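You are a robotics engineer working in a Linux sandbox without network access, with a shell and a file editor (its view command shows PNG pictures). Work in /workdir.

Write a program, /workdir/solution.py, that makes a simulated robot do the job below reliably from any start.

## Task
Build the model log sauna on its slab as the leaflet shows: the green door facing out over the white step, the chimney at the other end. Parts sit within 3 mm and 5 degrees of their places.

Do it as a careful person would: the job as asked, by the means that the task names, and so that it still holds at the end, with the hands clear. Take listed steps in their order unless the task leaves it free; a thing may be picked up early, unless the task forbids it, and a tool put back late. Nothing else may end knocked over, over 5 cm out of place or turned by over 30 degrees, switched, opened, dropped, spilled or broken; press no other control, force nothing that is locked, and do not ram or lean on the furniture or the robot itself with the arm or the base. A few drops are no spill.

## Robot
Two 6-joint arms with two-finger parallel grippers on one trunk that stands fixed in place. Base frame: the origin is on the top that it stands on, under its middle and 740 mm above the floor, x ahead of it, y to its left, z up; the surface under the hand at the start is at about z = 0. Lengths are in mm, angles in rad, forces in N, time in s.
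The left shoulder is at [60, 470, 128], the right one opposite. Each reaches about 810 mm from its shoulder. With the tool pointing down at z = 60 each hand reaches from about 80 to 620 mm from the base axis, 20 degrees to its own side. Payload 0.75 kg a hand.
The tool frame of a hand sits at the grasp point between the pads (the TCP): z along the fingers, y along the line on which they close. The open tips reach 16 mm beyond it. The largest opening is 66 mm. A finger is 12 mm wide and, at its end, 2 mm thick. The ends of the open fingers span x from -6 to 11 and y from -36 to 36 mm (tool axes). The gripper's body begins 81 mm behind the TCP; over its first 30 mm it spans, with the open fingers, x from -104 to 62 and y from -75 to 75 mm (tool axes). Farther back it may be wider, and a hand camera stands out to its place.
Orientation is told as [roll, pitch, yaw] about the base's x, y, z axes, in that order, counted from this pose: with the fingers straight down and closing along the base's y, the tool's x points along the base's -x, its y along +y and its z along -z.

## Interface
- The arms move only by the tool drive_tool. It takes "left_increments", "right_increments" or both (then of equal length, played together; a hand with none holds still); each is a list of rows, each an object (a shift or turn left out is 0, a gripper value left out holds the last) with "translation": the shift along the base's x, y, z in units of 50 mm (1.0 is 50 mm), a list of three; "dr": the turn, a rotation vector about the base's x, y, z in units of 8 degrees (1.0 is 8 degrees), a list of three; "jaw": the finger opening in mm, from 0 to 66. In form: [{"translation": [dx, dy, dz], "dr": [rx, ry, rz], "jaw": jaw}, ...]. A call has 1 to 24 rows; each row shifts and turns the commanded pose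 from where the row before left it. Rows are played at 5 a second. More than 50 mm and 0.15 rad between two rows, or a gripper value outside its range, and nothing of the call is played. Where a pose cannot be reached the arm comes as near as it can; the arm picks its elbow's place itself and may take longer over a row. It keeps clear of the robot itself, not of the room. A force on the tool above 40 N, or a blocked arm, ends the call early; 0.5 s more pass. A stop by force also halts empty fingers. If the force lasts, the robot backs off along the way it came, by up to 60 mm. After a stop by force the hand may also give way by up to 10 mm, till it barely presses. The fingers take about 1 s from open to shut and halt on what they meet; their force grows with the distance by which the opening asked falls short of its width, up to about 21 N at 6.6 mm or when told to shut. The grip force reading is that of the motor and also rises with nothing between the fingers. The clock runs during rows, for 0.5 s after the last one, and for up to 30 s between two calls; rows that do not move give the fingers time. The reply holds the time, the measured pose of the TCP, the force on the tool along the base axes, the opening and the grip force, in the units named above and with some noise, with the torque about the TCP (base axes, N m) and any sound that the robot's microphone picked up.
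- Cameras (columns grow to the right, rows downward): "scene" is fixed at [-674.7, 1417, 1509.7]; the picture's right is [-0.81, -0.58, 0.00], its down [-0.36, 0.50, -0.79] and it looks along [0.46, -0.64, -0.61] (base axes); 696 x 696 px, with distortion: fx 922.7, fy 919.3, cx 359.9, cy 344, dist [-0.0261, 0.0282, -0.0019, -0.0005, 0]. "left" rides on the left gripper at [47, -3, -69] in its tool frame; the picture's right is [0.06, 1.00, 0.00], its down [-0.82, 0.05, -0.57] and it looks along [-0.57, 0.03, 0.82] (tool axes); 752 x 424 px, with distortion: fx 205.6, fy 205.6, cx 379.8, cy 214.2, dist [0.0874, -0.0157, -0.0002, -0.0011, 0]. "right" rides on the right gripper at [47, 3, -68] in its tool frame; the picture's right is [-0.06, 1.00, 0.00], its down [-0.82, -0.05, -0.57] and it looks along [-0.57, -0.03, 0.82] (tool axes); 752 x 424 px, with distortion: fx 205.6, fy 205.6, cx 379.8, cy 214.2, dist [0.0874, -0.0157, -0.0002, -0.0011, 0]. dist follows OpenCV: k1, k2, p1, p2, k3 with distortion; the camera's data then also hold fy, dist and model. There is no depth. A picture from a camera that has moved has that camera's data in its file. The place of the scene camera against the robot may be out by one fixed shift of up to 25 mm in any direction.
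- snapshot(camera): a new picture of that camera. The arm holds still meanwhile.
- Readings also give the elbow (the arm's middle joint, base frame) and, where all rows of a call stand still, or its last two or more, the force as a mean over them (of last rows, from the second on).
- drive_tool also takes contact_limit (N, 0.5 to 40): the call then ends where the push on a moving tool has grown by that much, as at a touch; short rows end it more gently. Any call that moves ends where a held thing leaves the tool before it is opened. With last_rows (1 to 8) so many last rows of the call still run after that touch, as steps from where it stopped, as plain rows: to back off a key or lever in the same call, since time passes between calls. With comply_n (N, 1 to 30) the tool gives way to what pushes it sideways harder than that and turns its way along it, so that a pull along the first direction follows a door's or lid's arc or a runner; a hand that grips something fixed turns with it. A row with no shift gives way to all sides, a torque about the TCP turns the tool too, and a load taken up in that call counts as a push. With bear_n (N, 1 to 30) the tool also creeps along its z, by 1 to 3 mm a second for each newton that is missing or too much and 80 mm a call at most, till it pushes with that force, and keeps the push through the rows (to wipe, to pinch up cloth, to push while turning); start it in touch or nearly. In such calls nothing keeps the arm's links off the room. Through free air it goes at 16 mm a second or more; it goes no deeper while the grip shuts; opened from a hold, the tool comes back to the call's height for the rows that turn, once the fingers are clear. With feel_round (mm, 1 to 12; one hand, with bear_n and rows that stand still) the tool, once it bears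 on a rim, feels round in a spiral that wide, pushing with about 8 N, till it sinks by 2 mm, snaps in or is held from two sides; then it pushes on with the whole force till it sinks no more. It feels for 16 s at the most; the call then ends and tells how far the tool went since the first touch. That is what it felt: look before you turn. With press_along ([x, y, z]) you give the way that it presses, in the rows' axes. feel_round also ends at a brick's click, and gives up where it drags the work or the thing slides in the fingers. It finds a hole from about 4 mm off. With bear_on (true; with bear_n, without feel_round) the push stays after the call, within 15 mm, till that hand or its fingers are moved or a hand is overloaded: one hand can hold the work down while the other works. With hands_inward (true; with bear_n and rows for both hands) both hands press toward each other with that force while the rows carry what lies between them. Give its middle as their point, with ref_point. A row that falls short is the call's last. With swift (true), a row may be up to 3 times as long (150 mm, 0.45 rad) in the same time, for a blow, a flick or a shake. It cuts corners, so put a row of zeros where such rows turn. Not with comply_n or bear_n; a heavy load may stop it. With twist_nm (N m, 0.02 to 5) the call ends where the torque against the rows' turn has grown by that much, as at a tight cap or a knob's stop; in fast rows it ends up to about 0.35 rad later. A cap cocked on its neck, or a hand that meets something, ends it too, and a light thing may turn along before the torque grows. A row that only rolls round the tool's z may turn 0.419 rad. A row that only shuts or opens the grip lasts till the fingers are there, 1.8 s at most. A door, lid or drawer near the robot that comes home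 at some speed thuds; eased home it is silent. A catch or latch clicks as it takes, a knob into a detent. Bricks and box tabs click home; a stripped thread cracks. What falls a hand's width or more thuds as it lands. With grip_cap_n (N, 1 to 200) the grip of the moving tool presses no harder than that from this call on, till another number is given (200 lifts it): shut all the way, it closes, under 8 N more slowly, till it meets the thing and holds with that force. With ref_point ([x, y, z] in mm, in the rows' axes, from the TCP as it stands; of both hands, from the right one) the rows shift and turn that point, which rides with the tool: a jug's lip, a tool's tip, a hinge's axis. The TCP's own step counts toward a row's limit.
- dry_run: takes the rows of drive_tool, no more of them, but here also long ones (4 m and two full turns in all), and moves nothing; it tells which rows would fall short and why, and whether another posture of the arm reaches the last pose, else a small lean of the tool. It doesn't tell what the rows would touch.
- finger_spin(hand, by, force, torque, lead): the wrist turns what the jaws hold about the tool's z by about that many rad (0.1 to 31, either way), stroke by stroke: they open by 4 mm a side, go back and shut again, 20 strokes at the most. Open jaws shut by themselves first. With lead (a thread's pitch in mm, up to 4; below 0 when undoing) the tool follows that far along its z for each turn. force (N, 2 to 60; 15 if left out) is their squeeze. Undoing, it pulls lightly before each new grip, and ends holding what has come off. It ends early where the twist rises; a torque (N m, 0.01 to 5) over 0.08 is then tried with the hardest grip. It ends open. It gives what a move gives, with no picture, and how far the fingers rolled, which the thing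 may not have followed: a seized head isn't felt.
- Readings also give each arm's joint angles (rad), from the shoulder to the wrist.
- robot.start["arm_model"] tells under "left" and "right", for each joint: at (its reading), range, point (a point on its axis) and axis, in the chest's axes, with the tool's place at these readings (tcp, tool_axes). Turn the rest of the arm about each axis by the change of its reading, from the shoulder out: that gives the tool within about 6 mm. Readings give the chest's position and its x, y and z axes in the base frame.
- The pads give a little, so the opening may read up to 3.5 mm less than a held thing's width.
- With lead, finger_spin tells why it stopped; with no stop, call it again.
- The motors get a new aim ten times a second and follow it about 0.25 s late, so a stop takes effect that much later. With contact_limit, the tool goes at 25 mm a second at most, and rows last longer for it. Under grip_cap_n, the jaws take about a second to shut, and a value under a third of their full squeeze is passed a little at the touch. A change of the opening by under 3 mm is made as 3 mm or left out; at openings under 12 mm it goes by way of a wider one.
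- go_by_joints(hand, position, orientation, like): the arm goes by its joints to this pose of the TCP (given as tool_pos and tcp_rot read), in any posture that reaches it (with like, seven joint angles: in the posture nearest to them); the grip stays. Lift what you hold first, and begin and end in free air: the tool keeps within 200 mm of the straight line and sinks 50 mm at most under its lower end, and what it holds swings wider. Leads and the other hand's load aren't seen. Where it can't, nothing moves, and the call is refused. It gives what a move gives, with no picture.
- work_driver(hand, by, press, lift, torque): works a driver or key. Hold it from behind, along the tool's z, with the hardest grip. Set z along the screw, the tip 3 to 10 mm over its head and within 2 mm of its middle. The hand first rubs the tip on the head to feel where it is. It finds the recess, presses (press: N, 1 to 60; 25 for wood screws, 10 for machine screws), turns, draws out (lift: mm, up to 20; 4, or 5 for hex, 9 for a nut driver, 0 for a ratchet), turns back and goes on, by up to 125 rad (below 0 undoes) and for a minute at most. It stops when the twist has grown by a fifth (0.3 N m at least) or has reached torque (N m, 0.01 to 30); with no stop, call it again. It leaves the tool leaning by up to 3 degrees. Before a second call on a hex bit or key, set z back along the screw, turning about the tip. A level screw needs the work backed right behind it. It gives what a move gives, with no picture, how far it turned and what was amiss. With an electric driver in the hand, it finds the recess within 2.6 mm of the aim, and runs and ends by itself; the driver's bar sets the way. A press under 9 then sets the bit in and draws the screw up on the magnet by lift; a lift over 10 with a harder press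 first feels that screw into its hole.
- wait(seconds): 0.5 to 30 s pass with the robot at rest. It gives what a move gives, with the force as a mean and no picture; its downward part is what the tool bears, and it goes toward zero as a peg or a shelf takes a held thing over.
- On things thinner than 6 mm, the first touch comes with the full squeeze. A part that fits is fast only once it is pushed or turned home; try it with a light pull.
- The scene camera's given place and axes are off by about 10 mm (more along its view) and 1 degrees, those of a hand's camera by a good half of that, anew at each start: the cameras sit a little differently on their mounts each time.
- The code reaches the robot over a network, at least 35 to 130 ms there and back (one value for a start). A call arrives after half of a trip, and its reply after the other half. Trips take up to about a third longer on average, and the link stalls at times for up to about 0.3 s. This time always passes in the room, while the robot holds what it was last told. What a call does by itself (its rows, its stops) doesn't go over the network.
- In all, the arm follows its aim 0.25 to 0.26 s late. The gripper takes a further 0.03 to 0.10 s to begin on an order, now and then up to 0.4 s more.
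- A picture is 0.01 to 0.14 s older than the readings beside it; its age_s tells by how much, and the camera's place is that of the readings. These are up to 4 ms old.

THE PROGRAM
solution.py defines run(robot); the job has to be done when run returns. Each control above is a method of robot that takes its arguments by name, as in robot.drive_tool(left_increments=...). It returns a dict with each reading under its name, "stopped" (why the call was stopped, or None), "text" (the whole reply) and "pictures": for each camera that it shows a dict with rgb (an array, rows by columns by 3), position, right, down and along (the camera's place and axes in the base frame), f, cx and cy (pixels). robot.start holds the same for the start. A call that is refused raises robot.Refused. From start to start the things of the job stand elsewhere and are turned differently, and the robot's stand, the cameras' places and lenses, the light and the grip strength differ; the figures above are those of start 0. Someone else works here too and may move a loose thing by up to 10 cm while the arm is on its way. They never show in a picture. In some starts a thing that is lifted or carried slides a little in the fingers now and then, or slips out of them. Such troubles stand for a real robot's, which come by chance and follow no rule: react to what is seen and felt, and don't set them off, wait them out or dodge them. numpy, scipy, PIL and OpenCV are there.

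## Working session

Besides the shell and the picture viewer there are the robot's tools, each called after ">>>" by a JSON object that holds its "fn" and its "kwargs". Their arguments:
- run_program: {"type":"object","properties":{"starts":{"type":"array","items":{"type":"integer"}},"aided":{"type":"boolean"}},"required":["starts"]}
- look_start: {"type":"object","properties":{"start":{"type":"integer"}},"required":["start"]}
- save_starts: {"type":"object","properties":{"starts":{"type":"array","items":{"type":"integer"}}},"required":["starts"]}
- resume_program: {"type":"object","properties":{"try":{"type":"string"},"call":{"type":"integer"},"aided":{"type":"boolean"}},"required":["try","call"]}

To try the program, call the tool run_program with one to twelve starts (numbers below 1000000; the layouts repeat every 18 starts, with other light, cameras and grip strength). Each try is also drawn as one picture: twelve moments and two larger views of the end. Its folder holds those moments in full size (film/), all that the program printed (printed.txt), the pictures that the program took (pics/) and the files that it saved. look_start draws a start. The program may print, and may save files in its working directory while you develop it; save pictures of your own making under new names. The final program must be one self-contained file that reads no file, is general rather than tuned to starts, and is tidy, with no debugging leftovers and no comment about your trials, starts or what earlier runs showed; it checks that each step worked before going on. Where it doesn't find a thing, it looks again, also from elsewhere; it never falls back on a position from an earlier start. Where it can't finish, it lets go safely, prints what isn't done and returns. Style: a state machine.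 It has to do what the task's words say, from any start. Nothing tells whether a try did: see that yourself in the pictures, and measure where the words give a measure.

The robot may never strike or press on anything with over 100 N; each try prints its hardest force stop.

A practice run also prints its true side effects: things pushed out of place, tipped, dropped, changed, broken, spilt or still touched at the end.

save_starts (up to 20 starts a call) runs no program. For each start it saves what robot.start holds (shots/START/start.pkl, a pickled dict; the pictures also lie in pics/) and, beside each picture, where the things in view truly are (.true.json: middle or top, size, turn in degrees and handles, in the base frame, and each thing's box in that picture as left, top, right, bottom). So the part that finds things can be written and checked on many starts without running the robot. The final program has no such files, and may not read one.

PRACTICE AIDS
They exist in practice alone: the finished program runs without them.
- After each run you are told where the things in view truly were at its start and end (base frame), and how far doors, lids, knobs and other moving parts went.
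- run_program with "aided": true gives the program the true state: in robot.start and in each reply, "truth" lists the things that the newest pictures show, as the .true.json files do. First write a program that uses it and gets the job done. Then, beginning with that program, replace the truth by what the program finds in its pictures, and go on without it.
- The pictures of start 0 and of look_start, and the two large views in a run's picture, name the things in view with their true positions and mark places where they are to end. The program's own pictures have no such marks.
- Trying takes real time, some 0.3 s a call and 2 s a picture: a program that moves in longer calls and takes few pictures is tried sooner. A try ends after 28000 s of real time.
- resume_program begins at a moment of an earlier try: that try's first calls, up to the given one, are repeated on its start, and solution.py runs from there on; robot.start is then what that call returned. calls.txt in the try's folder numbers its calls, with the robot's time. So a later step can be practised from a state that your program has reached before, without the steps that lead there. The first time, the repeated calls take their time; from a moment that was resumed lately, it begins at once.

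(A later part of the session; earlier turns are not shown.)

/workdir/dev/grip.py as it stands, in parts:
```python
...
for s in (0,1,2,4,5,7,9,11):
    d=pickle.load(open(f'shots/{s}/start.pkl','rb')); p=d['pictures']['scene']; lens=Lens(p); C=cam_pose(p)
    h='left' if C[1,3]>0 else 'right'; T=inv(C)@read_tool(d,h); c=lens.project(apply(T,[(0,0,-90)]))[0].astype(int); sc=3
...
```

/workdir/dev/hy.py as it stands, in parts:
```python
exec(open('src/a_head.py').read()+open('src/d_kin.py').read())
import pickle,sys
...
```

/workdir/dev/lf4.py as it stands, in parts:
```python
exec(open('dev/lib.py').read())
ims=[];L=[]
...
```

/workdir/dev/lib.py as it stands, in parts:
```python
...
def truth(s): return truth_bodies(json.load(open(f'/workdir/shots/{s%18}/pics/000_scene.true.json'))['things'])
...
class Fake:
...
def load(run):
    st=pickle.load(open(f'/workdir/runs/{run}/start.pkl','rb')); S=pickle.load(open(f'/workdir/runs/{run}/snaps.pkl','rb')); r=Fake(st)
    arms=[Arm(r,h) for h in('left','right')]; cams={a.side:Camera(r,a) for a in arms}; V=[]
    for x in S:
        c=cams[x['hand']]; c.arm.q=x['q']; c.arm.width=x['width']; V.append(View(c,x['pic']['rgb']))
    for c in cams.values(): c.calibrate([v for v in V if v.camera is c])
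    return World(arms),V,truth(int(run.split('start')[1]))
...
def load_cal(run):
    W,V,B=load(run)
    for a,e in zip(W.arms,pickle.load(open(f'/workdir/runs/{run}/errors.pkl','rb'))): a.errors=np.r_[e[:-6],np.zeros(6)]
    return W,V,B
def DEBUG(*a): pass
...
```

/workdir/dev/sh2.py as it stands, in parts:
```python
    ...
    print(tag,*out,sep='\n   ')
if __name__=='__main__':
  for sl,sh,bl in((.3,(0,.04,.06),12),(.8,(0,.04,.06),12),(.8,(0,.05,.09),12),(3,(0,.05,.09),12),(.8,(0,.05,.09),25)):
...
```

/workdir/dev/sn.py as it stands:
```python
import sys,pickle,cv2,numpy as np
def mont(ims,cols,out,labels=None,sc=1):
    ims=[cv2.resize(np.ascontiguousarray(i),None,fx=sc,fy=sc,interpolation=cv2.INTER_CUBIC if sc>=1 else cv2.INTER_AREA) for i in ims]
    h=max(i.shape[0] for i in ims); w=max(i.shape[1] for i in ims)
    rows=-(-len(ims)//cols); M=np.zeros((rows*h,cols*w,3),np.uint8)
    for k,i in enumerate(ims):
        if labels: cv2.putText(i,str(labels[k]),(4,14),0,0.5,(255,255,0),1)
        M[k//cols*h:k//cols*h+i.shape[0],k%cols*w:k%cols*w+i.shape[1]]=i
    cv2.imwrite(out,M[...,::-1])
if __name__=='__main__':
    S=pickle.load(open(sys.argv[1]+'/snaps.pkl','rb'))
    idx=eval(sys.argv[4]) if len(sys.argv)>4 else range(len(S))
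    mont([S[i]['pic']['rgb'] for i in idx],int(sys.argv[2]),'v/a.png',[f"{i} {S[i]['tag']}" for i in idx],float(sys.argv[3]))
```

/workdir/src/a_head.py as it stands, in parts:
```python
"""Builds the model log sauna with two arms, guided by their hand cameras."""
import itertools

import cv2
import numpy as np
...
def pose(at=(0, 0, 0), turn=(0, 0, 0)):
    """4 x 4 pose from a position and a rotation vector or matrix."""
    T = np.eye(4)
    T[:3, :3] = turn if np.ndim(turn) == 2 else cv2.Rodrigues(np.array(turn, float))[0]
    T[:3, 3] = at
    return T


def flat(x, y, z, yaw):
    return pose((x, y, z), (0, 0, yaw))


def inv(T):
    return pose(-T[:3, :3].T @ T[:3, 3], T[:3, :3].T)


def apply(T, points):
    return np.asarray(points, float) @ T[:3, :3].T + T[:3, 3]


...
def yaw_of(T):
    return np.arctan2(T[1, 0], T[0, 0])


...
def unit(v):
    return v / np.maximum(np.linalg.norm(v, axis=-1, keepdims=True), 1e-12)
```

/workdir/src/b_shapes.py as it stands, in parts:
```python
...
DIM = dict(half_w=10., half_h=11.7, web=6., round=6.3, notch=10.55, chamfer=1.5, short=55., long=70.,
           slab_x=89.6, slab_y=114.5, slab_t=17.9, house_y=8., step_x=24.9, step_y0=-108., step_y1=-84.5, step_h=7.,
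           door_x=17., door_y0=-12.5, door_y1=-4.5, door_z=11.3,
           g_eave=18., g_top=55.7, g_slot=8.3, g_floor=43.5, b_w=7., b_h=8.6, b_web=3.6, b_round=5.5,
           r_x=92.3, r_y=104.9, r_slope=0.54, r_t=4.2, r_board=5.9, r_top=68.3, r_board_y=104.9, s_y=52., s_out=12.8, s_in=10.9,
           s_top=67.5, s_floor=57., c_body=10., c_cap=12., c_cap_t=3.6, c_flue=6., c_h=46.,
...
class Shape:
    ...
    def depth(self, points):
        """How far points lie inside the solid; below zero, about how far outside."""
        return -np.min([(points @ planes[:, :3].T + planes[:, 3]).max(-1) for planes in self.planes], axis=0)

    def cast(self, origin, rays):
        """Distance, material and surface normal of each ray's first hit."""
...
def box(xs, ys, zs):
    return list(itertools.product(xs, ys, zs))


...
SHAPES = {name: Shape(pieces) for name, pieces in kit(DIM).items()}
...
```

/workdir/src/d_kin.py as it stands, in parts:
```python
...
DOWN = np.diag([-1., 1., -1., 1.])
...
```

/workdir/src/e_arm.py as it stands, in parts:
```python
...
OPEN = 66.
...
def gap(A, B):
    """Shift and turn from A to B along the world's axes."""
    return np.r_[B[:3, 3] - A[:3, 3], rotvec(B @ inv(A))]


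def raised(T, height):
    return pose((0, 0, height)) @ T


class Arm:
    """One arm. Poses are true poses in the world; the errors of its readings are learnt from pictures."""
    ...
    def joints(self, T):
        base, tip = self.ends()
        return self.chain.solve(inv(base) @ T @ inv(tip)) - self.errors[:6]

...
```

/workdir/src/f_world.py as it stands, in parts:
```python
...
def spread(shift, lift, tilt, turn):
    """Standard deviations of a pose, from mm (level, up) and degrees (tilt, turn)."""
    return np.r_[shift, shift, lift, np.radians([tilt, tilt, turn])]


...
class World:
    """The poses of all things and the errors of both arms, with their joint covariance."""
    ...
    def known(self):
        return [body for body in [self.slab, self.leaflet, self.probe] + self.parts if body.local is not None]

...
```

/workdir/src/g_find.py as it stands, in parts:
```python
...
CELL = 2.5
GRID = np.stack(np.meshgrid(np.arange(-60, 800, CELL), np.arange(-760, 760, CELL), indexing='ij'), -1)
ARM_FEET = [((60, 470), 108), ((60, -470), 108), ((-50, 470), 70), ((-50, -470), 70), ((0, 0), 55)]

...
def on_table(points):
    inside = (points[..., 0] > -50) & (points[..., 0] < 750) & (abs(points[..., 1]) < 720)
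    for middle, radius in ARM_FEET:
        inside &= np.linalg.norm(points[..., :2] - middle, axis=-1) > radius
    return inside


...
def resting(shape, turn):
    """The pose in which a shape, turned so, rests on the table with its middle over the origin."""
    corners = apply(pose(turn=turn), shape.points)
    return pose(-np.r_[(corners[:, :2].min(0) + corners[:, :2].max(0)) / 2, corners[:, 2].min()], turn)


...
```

View /workdir/v/a.png

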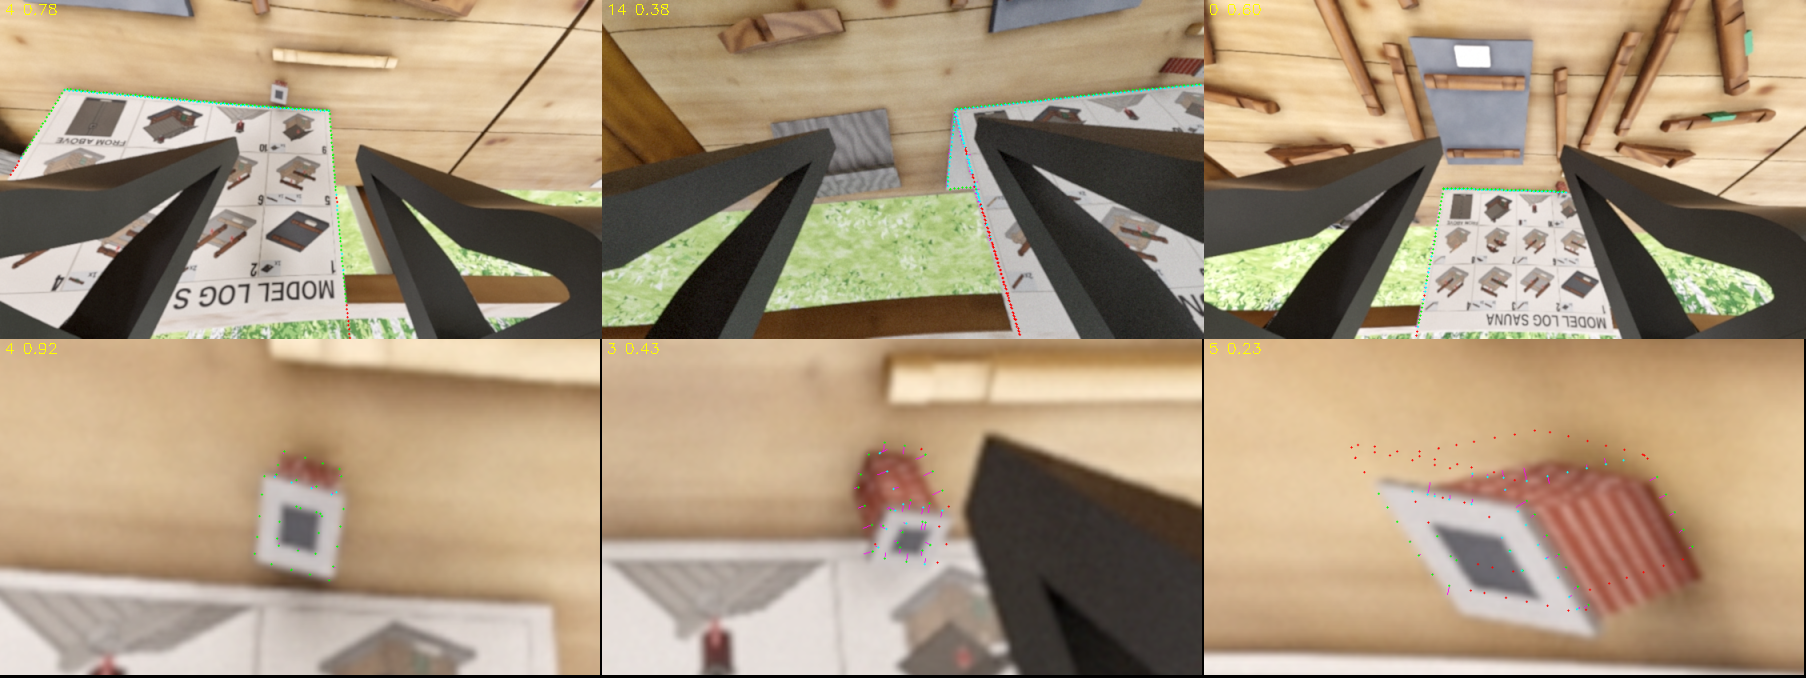

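```bash
cd /workdir && export OMP_NUM_THREADS=1 OPENBLAS_NUM_THREADS=1 && cat > dev/vr.py <<'E'
exec(open('dev/lib.py').read())
for run in sys.argv[1:]:
    W,V,B=load_cal(run)
    W.put(W.slab,B[0][1],spread(.4,.1,.05,.3))
    for k,T in B[1:]:
        b=next(p for p in W.parts if p.kind==k and p.local is None); W.put(b,T,spread(.7,.1,.1,.4))
    VIEW_SPREAD=spread(4,4,1,1)
    for rep in range(2):
      if rep: print(run); VIEW_SPREAD=spread(2,2,.6,.6)
      for i,v in enumerate(V):
        t=W.fit(v,W.known(),40)
        if rep: print(i,v.arm.side[0],v.q.round(2),v.arm.errors[17:]*np.r_[1,1,1,57,57,57],round(sum(x.sums[4,0] for x in t.values())/sum(x.sums[4,1] for x in t.values()),2))
    for a in W.arms: print(np.degrees(a.errors[:6]),a.errors[6:17]*np.r_[1,1,1,57,57,1,1,1,57,57,57])
E
python dev/vr.py 011_start45 > /tmp/a.txt & python dev/vr.py 011_start44 >/tmp/b.txt; wait; cat /tmp/a.txt /tmp/b.txt
```

```text
011_start45
0 l [ 1.13  0.48  0.75 -0.    1.91  1.13] [ 0.38 -0.11  0.33 -0.09 -0.   -0.05] 0.95
1 l [ 1.02  0.32  1.33  0.02  1.52 -0.55] [-0.12  0.13  0.25 -0.02 -0.07 -0.04] 0.93
2 l [ 1.17  0.58  0.9  -0.02  1.69  2.74] [ 0.32 -0.09  0.37  0.07 -0.11 -0.08] 0.9
3 l [ 0.82  0.55  0.81 -0.    1.81  0.82] [ 0.01  0.12  0.13 -0.02  0.09  0.13] 0.87
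4 l [0.51 0.76 0.27 0.   2.12 0.52] [-1.15 -0.9  -1.63  0.01 -0.11 -0.14] 0.83
5 l [ 0.09  0.27  1.14 -0.01  1.58  0.09] [ 0.47  0.95 -0.34 -0.2   0.11  0.28] 0.97
6 l [ 0.5  -0.15  1.6   0.    1.69  0.49] [ 0.2   0.27  0.56  0.07  0.07 -0.05] 0.92
7 l [-0.05 -0.33  1.81  0.01  1.7  -1.62] [ 0.29 -0.23 -0.04  0.14 -0.01 -0.03] 0.88
8 l [ 0.64 -0.59  2.    0.11  1.86  0.66] [ 0.1   0.17 -0.31  0.14  0.11  0.05] 0.88
9 l [ 1.28 -0.13  1.64  0.16  1.69  1.29] [-0.18 -0.07 -0.1   0.09  0.17  0.06] 0.88
10 r [ 1.13  0.47  0.75 -0.    1.91  1.13] [0.05 0.64 0.05 0.03 0.03 0.06] 0.92
11 r [ 1.02  0.32  1.32  0.02  1.53 -0.54] [ 0.23  0.12 -0.47 -0.05 -0.04 -0.06] 0.88
12 r [ 1.17  0.59  0.87 -0.02  1.71  2.74] [-0.12 -0.47  0.46 -0.06 -0.04  0.03] 0.95
13 r [0.81 0.54 0.82 0.   1.8  0.82] [-0.28  0.07 -0.37  0.01  0.05 -0.01] 0.85
14 r [0.49 0.77 0.25 0.01 2.13 0.5 ] [-0.28 -0.03 -0.02  0.13  0.03 -0.04] 0.85
15 r [0.06 0.3  1.09 0.01 1.61 0.06] [-0.35 -0.65 -0.25  0.01  0.03 -0.04] 0.88
16 r [ 0.45 -0.15  1.59  0.01  1.7   0.46] [ 0.59 -0.72 -0.02 -0.08 -0.    0.04] 0.85
17 r [-0.09 -0.31  1.77  0.01  1.72 -1.65] [ 0.45  0.32  0.12  0.05 -0.02 -0.03] 0.8
18 r [ 0.57 -0.59  1.98  0.11  1.89  0.6 ] [-0.2  -0.01 -0.08  0.    0.06 -0.03] 0.88
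19 r [ 1.26 -0.15  1.63  0.16  1.71  1.28] [ 0.46  0.34  0.27  0.09 -0.01  0.02] 0.86
[ 2.   -0.18  0.38 -5.41 -3.28 -1.02] [-9.36 -2.04  2.48  0.19  0.14  0.48  0.34 -0.76  0.02  0.11  0.  ]
[-0.57  0.35  0.05  2.02  0.07  0.02] [ 0.74 -2.69  0.5   0.14 -0.33  0.45  0.27 -0.02  0.06 -0.03  0.  ]
011_start44
0 l [ 1.13  0.47  0.77 -0.    1.9   1.13] [ 0.15 -0.01  0.01  0.    0.01 -0.04] 0.93
1 l [ 1.02  0.32  1.32  0.02  1.53 -0.55] [-0.04  0.11  0.12 -0.02 -0.03  0.02] 0.92
2 l [ 1.17  0.59  0.87 -0.02  1.71  2.74] [ 0.11 -0.16 -0.11 -0.03 -0.07 -0.05] 0.95
3 l [0.82 0.55 0.8  0.   1.81 0.82] [-0.06 -0.01 -0.24 -0.03  0.04  0.01] 0.9
4 l [0.47 0.76 0.26 0.01 2.13 0.48] [-0.31 -0.14 -0.12 -0.12  0.02 -0.06] 0.67
5 l [0.04 0.31 1.07 0.01 1.61 0.04] [0. 0. 0. 0. 0. 0.] nan
6 l [ 0.42 -0.15  1.59  0.01  1.7   0.42] [ 0.26  0.43  0.16  0.03 -0.08  0.02] 0.86
7 l [-0.13 -0.29  1.75  0.01  1.72 -1.7 ] [0.11 0.03 0.15 0.09 0.05 0.06] 0.82
8 l [ 0.51 -0.6   1.99  0.09  1.9   0.53] [ 0.33 -0.09  0.07  0.11 -0.14  0.09] 0.91
9 l [ 1.24 -0.19  1.68  0.15  1.71  1.25] [ 0.22  0.28 -0.17  0.08  0.08  0.06] 0.89
10 r [ 1.13  0.47  0.75 -0.    1.91  1.13] [-0.01  0.46  0.08  0.05  0.04  0.02] 0.9
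11 r [ 1.02  0.32  1.32  0.02  1.53 -0.55] [-0.02 -0.09 -0.   -0.11  0.06 -0.07] 0.86
12 r [ 1.18  0.59  0.87 -0.03  1.72  2.74] [-0.32 -0.09 -0.11  0.07  0.01  0.09] 0.9
13 r [0.82 0.55 0.8  0.   1.8  0.82] [-0.14  0.08  0.16 -0.03  0.   -0.03] 0.84
14 r [0.47 0.75 0.27 0.01 2.12 0.48] [ 0.14 -0.23 -0.59 -0.05 -0.08  0.  ] 0.84
15 r [0.04 0.3  1.07 0.01 1.61 0.04] [-0.36 -0.19 -0.28  0.19  0.13  0.06] 0.88
16 r [ 0.41 -0.16  1.58  0.02  1.72  0.41] [ 0.52 -0.42  0.34  0.01 -0.15 -0.05] 0.86
17 r [-0.13 -0.28  1.74  0.01  1.73 -1.69] [ 0.09 -0.15  0.23 -0.02  0.02 -0.07] 0.81
18 r [ 0.51 -0.6   1.98  0.1   1.9   0.54] [-0.12 -0.41  0.1  -0.02  0.01 -0.02] 0.83
19 r [ 1.22 -0.18  1.65  0.15  1.73  1.25] [ 0.4   0.31  0.03 -0.02  0.03  0.02] 0.83
[ 1.62 -0.27  0.24 -4.83 -1.2   4.99] [-2.1  -3.12 -0.24  0.23  0.15  0.49 -0.08  0.13 -0.16 -0.08 -0.01]
[ 0.48 -0.05  0.45 -1.7  -1.43 -0.54] [-2.31  2.15  1.64 -0.21 -0.12  1.12  0.08 -0.46  0.1   0.12 -0.  ]/workdir/dev/vr.py:12: RuntimeWarning: invalid value encountered in scalar divide
  if rep: print(i,v.arm.side[0],v.q.round(2),v.arm.errors[17:]*np.r_[1,1,1,57,57,57],round(sum(x.sums[4,0] for x in t.values())/sum(x.sums[4,1] for x in t.values()),2))
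```

```bash
cd /workdir && export OMP_NUM_THREADS=1 OPENBLAS_NUM_THREADS=1 && python - <<'E'
import re
s=open('src/g_find.py').read()
s=''.join(l for l in s.splitlines(True) if 'DEBUG(' not in l)
open('src/g_find.py','w').write(s)
s=open('src/a_head.py').read()
s=s.replace("import itertools\n","import itertools\nfrom collections import namedtuple\n")
open('src/a_head.py','w').write(s)
E
cat > src/h_plan.py <<'E'


# ---------------------------------------------------------------- planning moves

Goal = namedtuple('Goal', 'kind place')
Job = namedtuple('Job', 'cost arm part grip goal place')     # the place is on the slab for a goal, else on the table


def goal(kind, x, y, z, yaw=0):
    return Goal(kind, flat(x, y + DIM['house_y'], z, np.radians(yaw)))


# The leaflet's steps, in the slab's frame: the step lies toward -y.
COURSES = [[goal('long', -55, 0, 30, 90), goal('long', 55, 0, 30, 90)],
           [goal('door', 0, -70, 42), goal('short', 0, 70, 42)],
           [goal('long', -55, 0, 54, 90), goal('long', 55, 0, 54, 90)],
           [goal('door', 0, -70, 66), goal('short', 0, 70, 66)],
           [goal('long', -55, 0, 78, 90), goal('long', 55, 0, 78, 90)],
           [goal('gable', 0, -70, 78.3), goal('gable', 0, 70, 78.3)],
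           [goal('beam', 0, 0, 125.4, 90)],
           [goal('roof', 0, 0, 88)],
           [goal('chimney', 0, 52, 145)]]

# For each kind: how many turns about the vertical leave it the same, and how far it sinks into its seat.
Fit = namedtuple('Fit', 'turns depth')
SEATS = dict(long=Fit(2, 5.7), short=Fit(2, 5.7), door=Fit(1, 5.7), gable=Fit(2, 5.7), beam=Fit(2, 13), roof=Fit(1, 16), chimney=Fit(4, 10.5))

PAD = np.array([3., 0, 8])                             # the middle of the pads, in the tool's frame
PLAY_ROOM = 18.                                        # how much wider than a part the jaws open
HOVER = 40.                                            # the height over a grip or a seat at which the tool arrives
BODY = np.array(box(np.linspace(-40, 62, 7), np.linspace(-75, 75, 9), (-81, -130))
                + box((-104, -85, -60), np.linspace(-35, 35, 5), (-81, -130)) + box((-45, 0, 45), (-45, 0, 45), (-170, -210))
                + box([64], (-21, 0, 21), [-57]) + box([77], (-21, 0, 21), [-76]))


def fingers(width):
    """Points on the fingers at an opening, in the tool's frame."""
    points = np.linspace(box((-2, 3, 8), (0, 1.5), [15.7]), box((-26, -2, 22), (6, 31), [-50]), 16).reshape(-1, 3)
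    return np.vstack([(points + (0, width / 2, 0)) * (1, s, 1) for s in (-1, 1)])


def alike(kind, T):
    """The poses that look the same as T for a kind of part."""
    return [T @ flat(0, 0, 0, 2 * np.pi * k / SEATS[kind].turns) for k in range(SEATS[kind].turns)]


class Grip:
    """A way to hold a shape: the pads close along the y of a frame on it, and the tool leans about that line."""

    def __init__(self, shape, frame, lean, cost):
        left, right = (100 - shape.cast(apply(frame, (0, 100 * s, 0)), -s * frame[None, :3, 1])[0][0] for s in (-1, 1))
        self.width, self.opening = left + right, min(left + right + PLAY_ROOM, OPEN)
        self.pose = frame @ pose((0, (right - left) / 2, 0), (0, lean, 0)) @ DOWN @ pose(-PAD)
        self.cost = cost + (lean / 0.5) ** 2
        self.fingers = fingers(self.opening)
        self.possible = shape.depth(apply(self.pose, fingers(self.width))).max() < 0.5 and shape.depth(apply(self.pose, BODY)).max() < -8


def grips_of(kind, height, offsets, turns=(0, 180), lever=30):
    frames = [(flat(0, 0, height, np.radians(turn)) @ pose((offset, 0, 0)), (offset / lever) ** 2) for turn in turns for offset in offsets]
    grips = [Grip(SHAPES[kind], frame, lean, cost) for frame, cost in frames for lean in np.radians(np.arange(-45, 46, 7.5))]
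    return [grip for grip in grips if grip.possible]


ALONG = (-30, -15, 0, 15, 30)
GRIPS = dict(long=grips_of('long', 0.5, ALONG), short=grips_of('short', 0.5, ALONG), door=grips_of('door', 0.5, (-31, -8, 0, 8, 31)),
             gable=grips_of('gable', 33, ALONG), beam=grips_of('beam', 3, ALONG),
             roof=grips_of('roof', 62, (-24, -12, 0, 12, 24), (90, 270), 15), chimney=grips_of('chimney', 25, [0], (0, 90, 180, 270)))


class Relief:
    """How high things reach over each cell of the table."""

    def __init__(self, scene):
        field = np.where((GRID[..., 0] > 790) | (abs(GRID[..., 1]) > 690), 400., 0)
        for middle, radius, height in ROBOT_FEET:
            field[np.linalg.norm(GRID - middle, axis=-1) < radius] = height
        sky = np.array([0, 0, 1e6])
        for shape, T in scene:
            corners = apply(T, shape.points)[:, :2]
            under = ((GRID > corners.min(0)) & (GRID < corners.max(0))).all(-1)
            rays = np.c_[GRID[under], np.zeros(under.sum())] - sky
            field[under] = np.maximum(field[under], sky[2] * (1 - shape.cast(apply(inv(T), sky), rays @ T[:3, :3])[0]))
        self.field, self.widened = field.astype(np.float32), {}

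    def room(self, points, margin):
        """The least height of points over all that lies within a margin around them."""
        if margin not in self.widened:
            size = 2 * round(margin / CELL) + 1
            self.widened[margin] = cv2.dilate(self.field, cv2.getStructuringElement(cv2.MORPH_ELLIPSE, (size, size)))
        cells = ((points[:, :2] - GRID[0, 0]) / CELL).round().astype(int).clip(0, np.array(GRID.shape[:2]) - 1)
        return (points[:, 2] - self.widened[margin][cells[:, 0], cells[:, 1]]).min()


def effort(arm, T, grip, relief):
    """The cost of coming down to a part at this pose with this grip; infinite where it cannot be done."""
    tool = T @ grip.pose
    if arm.chain.slack(tool) < -20:
        return np.inf
    tips, body = apply(tool, grip.fingers), apply(tool, BODY)
    if relief.room(tips, 2.5) < 1 or relief.room(body, 7.5) < 7:
        return np.inf
    slack, q = arm.slack(raised(tool, HOVER)), arm.joints(raised(tool, HOVER / 2))
    if slack < 6 or (q < arm.chain.limits[:, 0] + 0.08).any() or (q > arm.chain.limits[:, 1] - 0.08).any():
        return np.inf
    return (25 / slack) ** 2 + (relief.room(tips, 5) < 1) + 2 * (relief.room(body, 15) < 15)


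def holds(arms, kind, poses, relief):
    """The ways to hold a part at any of some poses, as (cost, arm, grip, pose), the best first."""
    ways = [(effort(arm, T, grip, relief), arm, grip, T) for arm in arms for grip in GRIPS[kind] for T in poses]
    return sorted((way for way in ways if np.isfinite(way[0])), key=lambda way: way[0] + way[2].cost)


def cheapest(jobs):
    return min((job for job in jobs if job and np.isfinite(job.cost)), key=lambda job: job.cost, default=None)


def straight_job(world, parts, target, relief):
    """The best way to take one of the parts to a goal in one move."""
    slab, jobs = world.slab.pose(), []
    for cost, arm, grip, T in holds(world.arms, target.kind, alike(target.kind, slab @ target.place), relief):
        for part in parts:
            total = cost + grip.cost + 0.5 * effort(arm, part.pose(), grip, relief)
            if np.isfinite(total):
                swing = abs(arm.joints(part.pose() @ grip.pose) - arm.joints(T @ grip.pose)).sum()
                jobs.append(Job(total + 0.25 * swing, arm, part, grip, target, inv(slab) @ T))
    return cheapest(jobs)


def staging_job(world, part, target, relief, later):
    """The best way to set a part down on the table where, in the later relief, it can be taken to its goal."""
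    rest, here = resting(part.shape, (0, 0, 0)), part.pose()
    first = holds(world.arms, part.kind, [here], relief)
    second = holds(world.arms, part.kind, alike(part.kind, world.slab.pose() @ target.place), later)[:12]
    spots = sorted(itertools.product(range(140, 581, 40), range(-520, 521, 40)), key=lambda spot: np.linalg.norm(spot - here[:2, 3]))
    jobs = []
    for spot, yaw in itertools.product(spots, np.radians(np.arange(0, 360, 30))):
        T = flat(*spot, 0, yaw) @ rest
        if max(floor.room(apply(T, part.shape.wires) * (1, 1, 0), 20) * -1 for floor in (relief, later)) > 0:
            continue
        onward = min((cost + grip.cost + 0.5 * effort(arm, T, grip, later) for cost, arm, grip, _ in second), default=np.inf)
        if np.isfinite(onward):
            jobs.append(cheapest(Job(onward + grip.cost + (cost + effort(arm, T, grip, relief)) / 2, arm, part, grip, None, T)
                                 for cost, arm, grip, _ in first[:24]))
        if sum(job is not None for job in jobs) > 30:
            break
    return cheapest(jobs)


def route(arm, target, points, relief):
    """Poses on the way to a target. The joints turn evenly, and the tool rises wherever its points would come near something."""
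    here, turn = arm.tool(), arm.joints(target) - arm.q
    count = 2 * int(max(abs(turn).max() / 0.11, np.linalg.norm(gap(here, target)[:3]) / 28)) + 3
    path = np.array([arm.tool(arm.q + share * turn) for share in np.linspace(0, 1, count)])
    path[:, 2, 3] = np.linspace(here[2, 3], target[2, 3], count)
    apart = abs(np.arange(count) - np.arange(count)[:, None])
    for _ in range(3):
        lift = np.array([np.clip(15 - relief.room(apply(T, points), 12.5), 0, 120) for T in path])
        path[:, 2, 3] += (lift - 8 * (apart - 1).clip(0)).max(1)
        for T in path:
            T[:2, 3] += unit(arm.chain.shoulder[:2] - T[:2, 3]) * 1.1 * max(0, 5 - arm.chain.slack(T), 5 - arm.slack(T))
    return list(path[::2]) + [target]
E
python - <<'E'
s=open('/workdir/src/g_find.py').read()
s=s.replace("ARM_FEET = [((60, 470), 108), ((60, -470), 108), ((-50, 470), 70), ((-50, -470), 70), ((0, 0), 55)]",
"""ROBOT_FEET = [((x, s * 470), radius, height) for s in (-1, 1) for x, radius, height in ((60, 108, 25), (-50, 70, 70), (60, 60, 170))]
ROBOT_FEET.append(((0, 0), 55, 400))""").replace("for middle, radius in ARM_FEET","for middle, radius, _ in ROBOT_FEET")
open('/workdir/src/g_find.py','w').write(s)
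E
cat > dev/p1.py <<'E'
exec(open('dev/lib.py').read())
print({k:len(v) for k,v in GRIPS.items()})
def world(s):
    r=Fake(pickle.load(open(f'shots/{s}/start.pkl','rb'))); W=World([Arm(r,h) for h in('left','right')]); B=truth(s)
    W.put(W.slab,B[0][1],spread(1,1,1,1))
    for k,T in B[1:]: W.put(next(p for p in W.parts if p.kind==k and p.local is None),T,spread(1,1,1,1))
    x=max([520]+[c[0]+8 for p in W.parts for c in apply(p.local,p.shape.points) if -130<c[1]<260 and p.kind!='roof']); y=max([50]+[c[1]+225 for p in W.parts if p.kind=='roof' for c in apply(p.local,p.shape.points) if c[0]>x])
    W.put(W.leaflet,flat(x,y,0,0),spread(1,1,1,1)); return W
def desc(j):
    G=j.grip.pose@pose(PAD); return f"{j.part.kind[:2]}{'' if j.goal else '*'}:{j.arm.side[0]}{j.cost:.1f}({np.degrees(np.arcsin(j.grip.pose[2,0])):.0f},{np.linalg.norm(G[:2,3]):.0f})"
if __name__=='__main__':
  for s in eval(sys.argv[1]):
    W=world(s); out=[]; t=time.time(); used=[]
    for course in COURSES:
        todo=list(course)
        while todo:
            R=Relief([(b.shape,b.pose()) for b in W.known()])
            free=lambda g:[p for p in W.parts if p.kind==g.kind and p not in used]
            j=cheapest(straight_job(W,free(g),g,R) for g in todo) or cheapest(staging_job(W,p,g,R,R) for g in todo for p in free(g))
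            if not j: out.append('FAIL:'+todo[0].kind); g=todo.pop(0); p=free(g)[0]; W.put(p,g.place,spread(1,1,1,1),W.slab); used.append(p); continue
            out.append(desc(j)); W.put(j.part,j.place,spread(1,1,1,1),W.slab if j.goal else None)
            if j.goal: todo=[g for g in todo if g is not j.goal]; used.append(j.part)
    print(s,round(time.time()-t),*out,flush=True)
E
python dev/p1.py 'range(9)' > /tmp/a.txt 2>&1 & python dev/p1.py 'range(9,18)' >/tmp/b.txt 2>&1; wait; cat /tmp/a.txt /tmp/b.txt
```

```text
{'long': 112, 'short': 120, 'door': 111, 'gable': 128, 'beam': 122, 'roof': 120, 'chimney': 52}
0 48 lo:l0.3(0,0) lo:r0.3(0,0) do:l1.1(0,1) sh:r1.6(15,0) lo:r0.5(0,0) lo:l0.5(0,0) do:l1.1(7,8) sh:r1.8(-15,0) lo:l0.6(0,0) lo:r0.7(0,0) ga:r0.9(-7,0) ga:l1.6(15,0) be:l1.1(15,0) ro:r1.7(22,0) FAIL:chimney
1 54 lo:l0.4(0,0) lo:r0.4(0,0) sh:r0.8(7,0) do:l0.9(0,1) lo:l0.4(0,0) lo:r0.5(0,0) do:l1.1(0,1) sh:r1.3(7,0) lo:l0.6(0,0) lo:r0.8(0,0) ga:l0.9(0,0) ga:r1.0(-7,0) FAIL:beam ro:r3.1(22,0) ch:l1.8(-22,0)
2 67 lo:l0.4(0,0) lo:r0.4(0,0) do:l1.2(7,1) sh:r1.7(15,0) lo:r0.5(0,0) lo:l0.6(0,0) do:l1.6(-7,1) sh:r2.1(15,0) lo:r0.6(0,0) lo:l0.7(0,0) ga:r1.0(7,0) ga:l1.7(15,0) be:l3.8(-30,30) ro:r2.9(7,0) FAIL:chimney
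3 39 lo:r0.3(0,0) lo:l0.5(0,0) sh:r1.3(7,0) do:l1.3(7,1) lo:r0.4(0,0) lo:l0.6(0,0) sh:r1.5(7,0) do:l2.5(0,1) lo:r0.5(0,0) lo:l0.8(0,0) ga:r0.9(0,0) ga:l2.0(22,0) be:l3.1(-22,15) ro:r1.2(-7,0) ch:l2.2(38,0)
4 25 lo:r0.3(0,0) lo:l0.4(0,0) do:l1.1(7,1) sh:r1.7(15,0) lo:r0.6(0,0) lo:l0.7(0,0) do:l1.3(-7,1) sh:r1.9(22,0) lo:r0.7(0,0) lo:l0.9(7,0) ga:r1.1(7,0) ga:l2.2(30,0) be:l3.8(22,0) ro:r1.7(15,0) ch:l2.1(30,0)
5 23 lo:r0.3(0,0) lo:l0.5(7,0) do:l1.2(7,1) sh:r1.4(15,0) lo:r0.6(0,0) lo:l0.7(7,0) sh:r1.5(15,0) do:l1.7(-7,1) lo:r0.6(0,0) lo:l0.8(7,0) ga:r1.0(7,0) ga:l2.6(30,0) be:l2.0(22,15) ro:r1.3(15,0) ch:l2.5(38,0)
6 22 lo:r0.7(0,0) lo:l0.9(7,0) sh:r2.8(22,15) do:l2.9(15,8) lo:r0.8(0,0) lo:r1.3(15,0) do:l3.2(22,1) sh:r3.3(30,0) lo:l1.1(0,15) lo:l1.1(7,0) ga:r0.8(0,0) ga:l1.0(0,0) be:l0.9(7,0) ro:r1.0(-15,0) ch:l1.0(-15,0)
7 21 lo:r0.4(0,0) lo:l0.4(0,0) do:l1.3(7,1) sh:r1.9(22,0) lo:r0.6(7,0) lo:l0.6(0,0) do:l1.6(15,1) sh:r2.0(22,0) lo:r0.7(0,0) lo:l0.8(0,0) ga:r1.0(7,0) ga:l1.9(22,0) be:l3.2(-30,15) ro:r2.4(-22,0) ch:l4.8(-45,0)
8 22 lo:r0.4(0,0) lo:l0.4(0,0) do:l1.5(-7,1) sh:r1.8(-15,15) lo:l0.5(0,0) lo:r0.7(0,0) do:l1.5(-7,1) sh:r2.0(22,0) lo:r0.5(0,0) lo:l0.9(0,15) ga:r1.0(7,0) ga:l1.5(15,0) be:l1.6(15,15) ro:r1.5(15,0) ch:l1.5(22,0)
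{'long': 112, 'short': 120, 'door': 111, 'gable': 128, 'beam': 122, 'roof': 120, 'chimney': 52}
9 35 lo:r0.3(0,0) lo:l0.4(0,0) do:l1.3(7,1) sh:r1.7(15,0) lo:r0.5(0,0) lo:l0.7(7,0) do:l1.4(7,1) sh:r1.9(22,0) lo:r0.7(0,0) lo:l0.8(7,0) ga:r1.0(7,0) ga:l2.2(22,15) be:l2.0(22,0) FAIL:roof ch:l2.7(-30,0)
10 47 lo:l0.2(0,0) lo:r0.4(0,0) sh:r1.2(7,0) do:l1.7(-7,1) lo:l0.4(0,0) lo:r1.1(0,0) sh:r1.4(7,0) do:l1.8(-7,8) lo:l0.5(0,0) lo:r0.7(0,0) ga:l1.0(0,0) ga:r1.8(22,0) be:l0.9(7,0) ro:r3.3(-30,0) FAIL:chimney
11 41 lo:r0.3(0,0) lo:l0.6(0,0) sh:r1.1(-7,0) do:l1.2(0,1) lo:r0.4(0,0) lo:l0.6(0,0) do:l1.3(7,1) sh:r1.5(7,0) lo:r0.5(0,0) lo:l0.8(0,0) ga:r1.1(7,0) ga:l1.8(22,0) be:l2.0(-15,0) ro:r1.6(0,0) ch:l1.7(22,0)
12 49 lo:r0.4(0,0) lo:l0.7(7,0) do:l1.0(7,1) sh:r1.4(-7,0) lo:r0.3(0,0) lo:l0.8(7,0) sh:r1.6(7,0) do:l2.4(7,1) lo:r0.6(0,0) lo:l0.9(7,0) ga:r1.1(0,0) ga:l3.0(30,15) be:l2.3(22,0) ro:r1.0(7,0) ch*:l2.3(15,0) ch:r1.3(22,0)
13 62 lo:r0.2(0,0) lo:r0.8(7,0) sh:r1.5(7,0) do:l1.8(-15,8) lo:r0.5(0,0) lo:r1.1(7,0) do:l1.9(15,8) FAIL:short lo:l1.8(22,0) lo*:l0.2(0,0) lo:r0.9(-7,0) ga:r0.8(0,0) ga:l3.4(38,15) FAIL:beam ro:r0.8(7,0) ch:l3.9(-45,0)
14 23 lo:l0.3(0,0) lo:r0.4(0,0) do:l1.1(0,1) sh:r1.7(-15,0) lo:r0.5(0,0) lo:l0.6(0,0) do:l1.4(7,1) sh:r1.9(22,0) lo:r0.7(7,0) lo:l0.7(0,0) ga:r1.1(7,0) ga:l1.8(22,0) be:l1.7(-15,0) ro:r2.9(15,0) ch:l2.2(-22,0)
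15 22 lo:l0.7(0,0) lo:l1.1(7,0) sh:r2.9(-22,15) do:l3.5(22,8) lo:r0.9(0,0) lo:r1.1(15,0) sh:r3.5(30,0) do:l3.9(30,8) lo:l0.9(0,0) lo:r1.3(15,0) ga:r0.8(7,0) ga:l1.1(7,0) be:l1.5(22,15) ro:r3.7(7,12) ch:l0.7(7,0)
16 25 lo:r0.3(0,0) lo:l0.4(0,0) sh:r1.1(0,0) do:l1.1(0,1) lo:r0.5(0,0) lo:l0.5(0,0) sh:r1.4(0,0) do:l1.6(15,1) lo:r0.6(0,0) lo:l0.7(7,0) ga:r0.7(0,0) ga:l1.2(7,0) be:l1.5(15,0) ro:r0.8(0,0) ch:l2.0(30,0)
17 39 lo:l0.3(0,0) lo:r0.4(0,0) do:l1.1(0,1) sh:r1.3(0,0) lo:l0.4(0,0) lo:r0.5(0,0) sh:r1.4(-7,0) do:l1.7(-7,1) lo:l0.5(0,0) lo:r0.7(0,0) ga:l0.7(0,0) ga:r1.4(15,0) FAIL:beam ro:r4.6(-7,0) ch:l0.8(7,0)
```

```bash
cd /workdir && export OMP_NUM_THREADS=1 OPENBLAS_NUM_THREADS=1 && cat > dev/p2.py <<'E'
__name__='x'
exec(open('dev/p1.py').read())
def diag(W,kind,poses,R):
    rows=[]
    for a in W.arms:
        for g in GRIPS[kind]:
            for T in poses:
                tool=T@g.pose; G=g.pose@pose(PAD)
                rows.append((a.side[0],round(np.degrees(np.arcsin(g.pose[2,0]))),G[:2,3].round(),round(a.slack(raised(tool,HOVER))),round(a.slack(raised(tool,20))),round(R.room(apply(tool,g.fingers),2.5)),round(R.room(apply(tool,BODY),7.5)),a.joints(tool)[3:].round(2),effort(a,T,g,R)))
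    print('  ok',sum(np.isfinite(r[-1]) for r in rows)); [print('   ',*r) for r in sorted([r for r in rows if r[5]>0 and r[6]>0],key=lambda r:-r[3])[:3]]
for s,ci,gi in [(0,8,0),(2,8,0),(10,8,0),(1,6,0),(17,6,0),(13,6,0),(13,3,1),(9,7,0)]:
    W=world(s); used=[]
    for c in COURSES[:ci]:
        for g in c: p=next(p for p in W.parts if p.kind==g.kind and p not in used); used.append(p); W.put(p,g.place,spread(1,1,1,1),W.slab)
    g=COURSES[ci][gi]; p=next(p for p in W.parts if p.kind==g.kind and p not in used); R=Relief([(b.shape,b.pose()) for b in W.known()])
    print(s,g.kind,p.pose()[:3,3],round(np.degrees(yaw_of(p.pose()))),'slab',W.slab.pose()[:2,3],round(np.degrees(yaw_of(W.slab.pose()))),'leaf',W.leaflet.local[:2,3])
    diag(W,g.kind,[p.pose()],R); diag(W,g.kind,alike(g.kind,W.slab.pose()@g.place),R)
a=W.arms[0]; print(a.chain.upper,a.chain.fore,a.chain.hand,a.chain.shoulder)
E
python dev/p2.py
```

```text
{'long': 112, 'short': 120, 'door': 111, 'gable': 128, 'beam': 122, 'roof': 120, 'chimney': 52}
0 chimney [478.  63.   0.] 79 slab [308.   8.] -90 leaf [520.    57.68]
  ok 0
  ok 144
    l 45 [0. 0.] 112 121 5 103 [0.74 0.83 1.98] 0.04995698492484364
    l 45 [0. 0.] 112 121 5 103 [0.74 0.83 1.98] 0.04995698492484364
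    l 45 [0. 0.] 112 121 5 103 [0.74 0.83 1.98] 0.04995698492484364
2 chimney [495.  62.   0.] -178 slab [315.  -8.] -81 leaf [520.  50.]
  ok 0
  ok 124
    l 45 [0. 0.] 117 125 5 103 [0.64 0.7  2.19] 0.04601279051325725
    l 45 [0. 0.] 117 125 5 103 [0.64 0.7  2.19] 0.04601279051325725
    l 45 [0. 0.] 117 125 5 103 [0.64 0.7  2.19] 0.04601279051325725
10 chimney [489.  27.   0.] 27 slab [304.  25.] 88 leaf [520.31  55.08]
  ok 0
  ok 244
    l 45 [0. 0.] 189 200 5 103 [0.74 0.64 2.05] 0.017467378028488
    l 45 [0. 0.] 189 200 5 103 [0.74 0.64 2.05] 0.017467378028488006
    l 45 [0. 0.] 189 200 5 103 [0.74 0.64 2.05] 0.017467378028488006
1 beam [526.  168.    8.5] 87 slab [266.  -2.] -109 leaf [545.28  63.69]
  ok 0
  ok 386
    l 45 [15.  0.] 142 150 13 53 [-0.88  0.95 -1.58] 0.0309424803464635
    l 45 [-15.   0.] 142 150 13 53 [-0.88  0.95 -1.58] 0.0309424803464635
    l -45 [-15.   0.] 139 146 21 54 [-0.87  0.96  1.54] 0.03251522171989298
17 beam [522.  182.    8.5] 84 slab [250.  15.] 83 leaf [543.18  50.  ]
  ok 0
  ok 392
    l 45 [-15.   0.] 128 135 59 28 [-0.86  1.14 -1.44] 2.038091706263522
    l 45 [15. -0.] 128 135 59 28 [-0.86  1.14 -1.44] 2.038091706263522
    l 38 [0. 0.] 120 128 30 50 [-0.7   1.16 -1.55] 2.043672240704892
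13 beam [556.  262.    8.5] 8 slab [344. -80.] -88 leaf [520.  50.]
  ok 0
  ok 206
    r 45 [30.  0.] 165 173 4 68 [-0.89  1.04 -1.44] 0.023052857025762666
    r 45 [-30.   0.] 165 173 4 68 [-0.89  1.04 -1.44] 0.023052857025762666
    r -45 [-30.   0.] 162 170 10 69 [-0.89  1.04  1.68] 0.023924568520367985
13 short [ 394.  -429.    11.7] -89 slab [344. -80.] -88 leaf [520.  50.]
  ok 0
  ok 202
    r -45 [-30.   0.] 159 165 4 69 [ 0.99  0.84 -1.7 ] 0.02461475991427776
    r -45 [30. -0.] 159 165 4 69 [ 0.99  0.84 -1.7 ] 0.02461475991427776
    r 45 [15.  0.] 155 161 8 54 [0.99 0.82 1.45] 0.025853104153573087
9 roof [ 643. -362.    0.] -176 slab [339. -17.] -88 leaf [546.73  50.  ]
  ok 0
    r 45 [ -0. -12.] 1 5 6 12 [0.78 1.64 1.47] inf
    r 38 [ -0. -24.] 0 4 5 11 [0.65 1.61 1.52] inf
    r 38 [ -0. -12.] -1 3 5 11 [0.65 1.63 1.51] inf
  ok 99
    r 45 [ -0. -24.] 100 108 29 73 [-0.83  1.17 -1.56] 0.062287772662067496
    r -45 [ -0. -24.] 97 105 36 73 [-0.82  1.17  1.56] 0.06598862330862502
    r 45 [ -0. -12.] 97 105 34 61 [-0.83  1.16 -1.58] 0.06647686884454194
[ 59.47  -0.   300.05] 300.04857939840235 199.75680213699863 [ 60. 470. 128.]
```

```bash
cd /workdir && export OMP_NUM_THREADS=1 OPENBLAS_NUM_THREADS=1 && python - <<'E'
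s=open('dev/p1.py').read()
s=s.replace("    W.put(W.leaflet,flat(x,y,0,0)","    x,y={13:(530,0),6:(558,47),2:(565,16),10:(547,86),1:(567,96),8:(521,99),9:(558,75),17:(561,72),0:(540,60)}.get(s,(x,y))\n    W.put(W.leaflet,flat(x,y,0,0)")
open('dev/p1.py','w').write(s)
s=open('dev/p2.py').read()
s=s.replace("sorted([r for r in rows if r[5]>0 and r[6]>0],key=lambda r:-r[3])[:3]","sorted(rows,key=lambda r:-min(r[3]-6,r[5]-1,r[6]-7))[:3]").replace("; diag(W,g.kind,alike(g.kind,W.slab.pose()@g.place),R)","")
s+="\nfor k,T in truth(13): print(k,T[:2,3],round(np.degrees(yaw_of(T))))\n"
open('dev/p2.py','w').write(s)
E
python dev/p2.py
```

```text
{'long': 112, 'short': 120, 'door': 111, 'gable': 128, 'beam': 122, 'roof': 120, 'chimney': 52}
0 chimney [478.  63.   0.] 79 slab [308.   8.] -90 leaf [540.  60.]
  ok 5
    l 30 [0. 0.] 61 65 16 18 [0.55 1.07 1.75] 2.1671653333289043
    l -22 [0. 0.] 46 50 16 10 [ 0.38  1.15 -1.24] 2.300441198944549
    l 38 [0. 0.] 73 76 16 9 [0.72 1.03 1.6 ] 2.1185315615773614
2 chimney [495.  62.   0.] -178 slab [315.  -8.] -81 leaf [565.  16.]
  ok 6
    l -45 [0. 0.] 94 97 16 22 [ 0.93  0.82 -1.56] 2.0701764883560196
    l -38 [0. 0.] 80 83 16 15 [ 0.71  0.87 -1.35] 2.098525215246575
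    l 38 [0. 0.] 83 87 16 14 [0.72 0.86 1.77] 2.090623510202291
10 chimney [489.  27.   0.] 27 slab [304.  25.] 88 leaf [547.  86.]
  ok 0
    l 0 [0. 0.] -28 -24 17 -7 [-0.    1.74  1.27] inf
    r 30 [0. 0.] -29 -26 16 -26 [0.51 1.56 1.83] inf
    r -30 [0. 0.] -31 -27 16 -32 [ 0.51  1.56 -1.3 ] inf
1 beam [526.  168.    8.5] 87 slab [266.  -2.] -109 leaf [567.  96.]
  ok 42
    l 0 [-30.   0.] 22 26 4 26 [-0.    1.41  2.13] 3.3217598394168637
    l 0 [-15.   0.] 29 34 4 26 [-0.    1.38  2.11] 2.7224049886407244
    l 0 [0. 0.] 37 41 4 26 [-0.    1.34  2.09] 2.4617618765878655
17 beam [522.  182.    8.5] 84 slab [250.  15.] 83 leaf [561.  72.]
  ok 40
    l 0 [-30.   0.] 34 38 4 24 [-0.    1.36  2.07] 2.545364041379218
    l 0 [-15.   0.] 41 45 4 20 [-0.    1.33  2.04] 2.378247717432109
    l 0 [0. 0.] 47 51 4 20 [-0.    1.3   2.02] 2.2814310407477443
13 beam [556.  262.    8.5] 8 slab [344. -80.] -88 leaf [530.   0.]
  ok 27
    l -45 [-30.   0.] 201 205 3 14 [-1.29  0.53  1.84] 2.015408912851361
    l -15 [-30.   0.] 119 124 3 52 [-0.2   0.88  0.74] 0.043934354341330265
    l -7 [-30.   0.] 97 102 3 27 [-0.08  1.04  0.63] 2.0666809980799705
13 short [ 394.  -429.    11.7] -89 slab [344. -80.] -88 leaf [530.   0.]
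  ok 0
    r -38 [-30.   0.] 211 215 -9 3 [-0.6   1.24  2.41] inf
    r 38 [-30.   0.] 209 213 -10 18 [-0.59  1.24 -0.72] inf
    r -30 [-30.   0.] 217 222 -11 15 [-0.51  1.14  2.32] inf
9 roof [ 643. -362.    0.] -176 slab [339. -17.] -88 leaf [558.  75.]
  ok 0
    r 45 [ -0. -12.] 1 5 6 12 [0.78 1.64 1.47] inf
    r 38 [ -0. -24.] 0 4 5 11 [0.65 1.61 1.52] inf
    r 38 [ -0. -12.] -1 3 5 11 [0.65 1.63 1.51] inf
[ 59.47  -0.   300.05] 300.04857939840235 199.75680213699863 [ 60. 470. 128.]
slab [344. -80.] -88
long [236.  70.] 169
long [ 396. -213.] 1
door [185.47 312.31] -78
short [ 237. -430.] -17
long [240. 140.] -2
long [ 367. -260.] -1
door [292.46 334.64] -104
short [ 394. -429.] -89
long [329. 217.] 2
long [ 314. -308.] 0
gable [464. 388.] -91
gable [ 439. -437.] -87
beam [556. 262.] 8
roof [ 614. -444.] -126
chimney [393.  52.] 103
```

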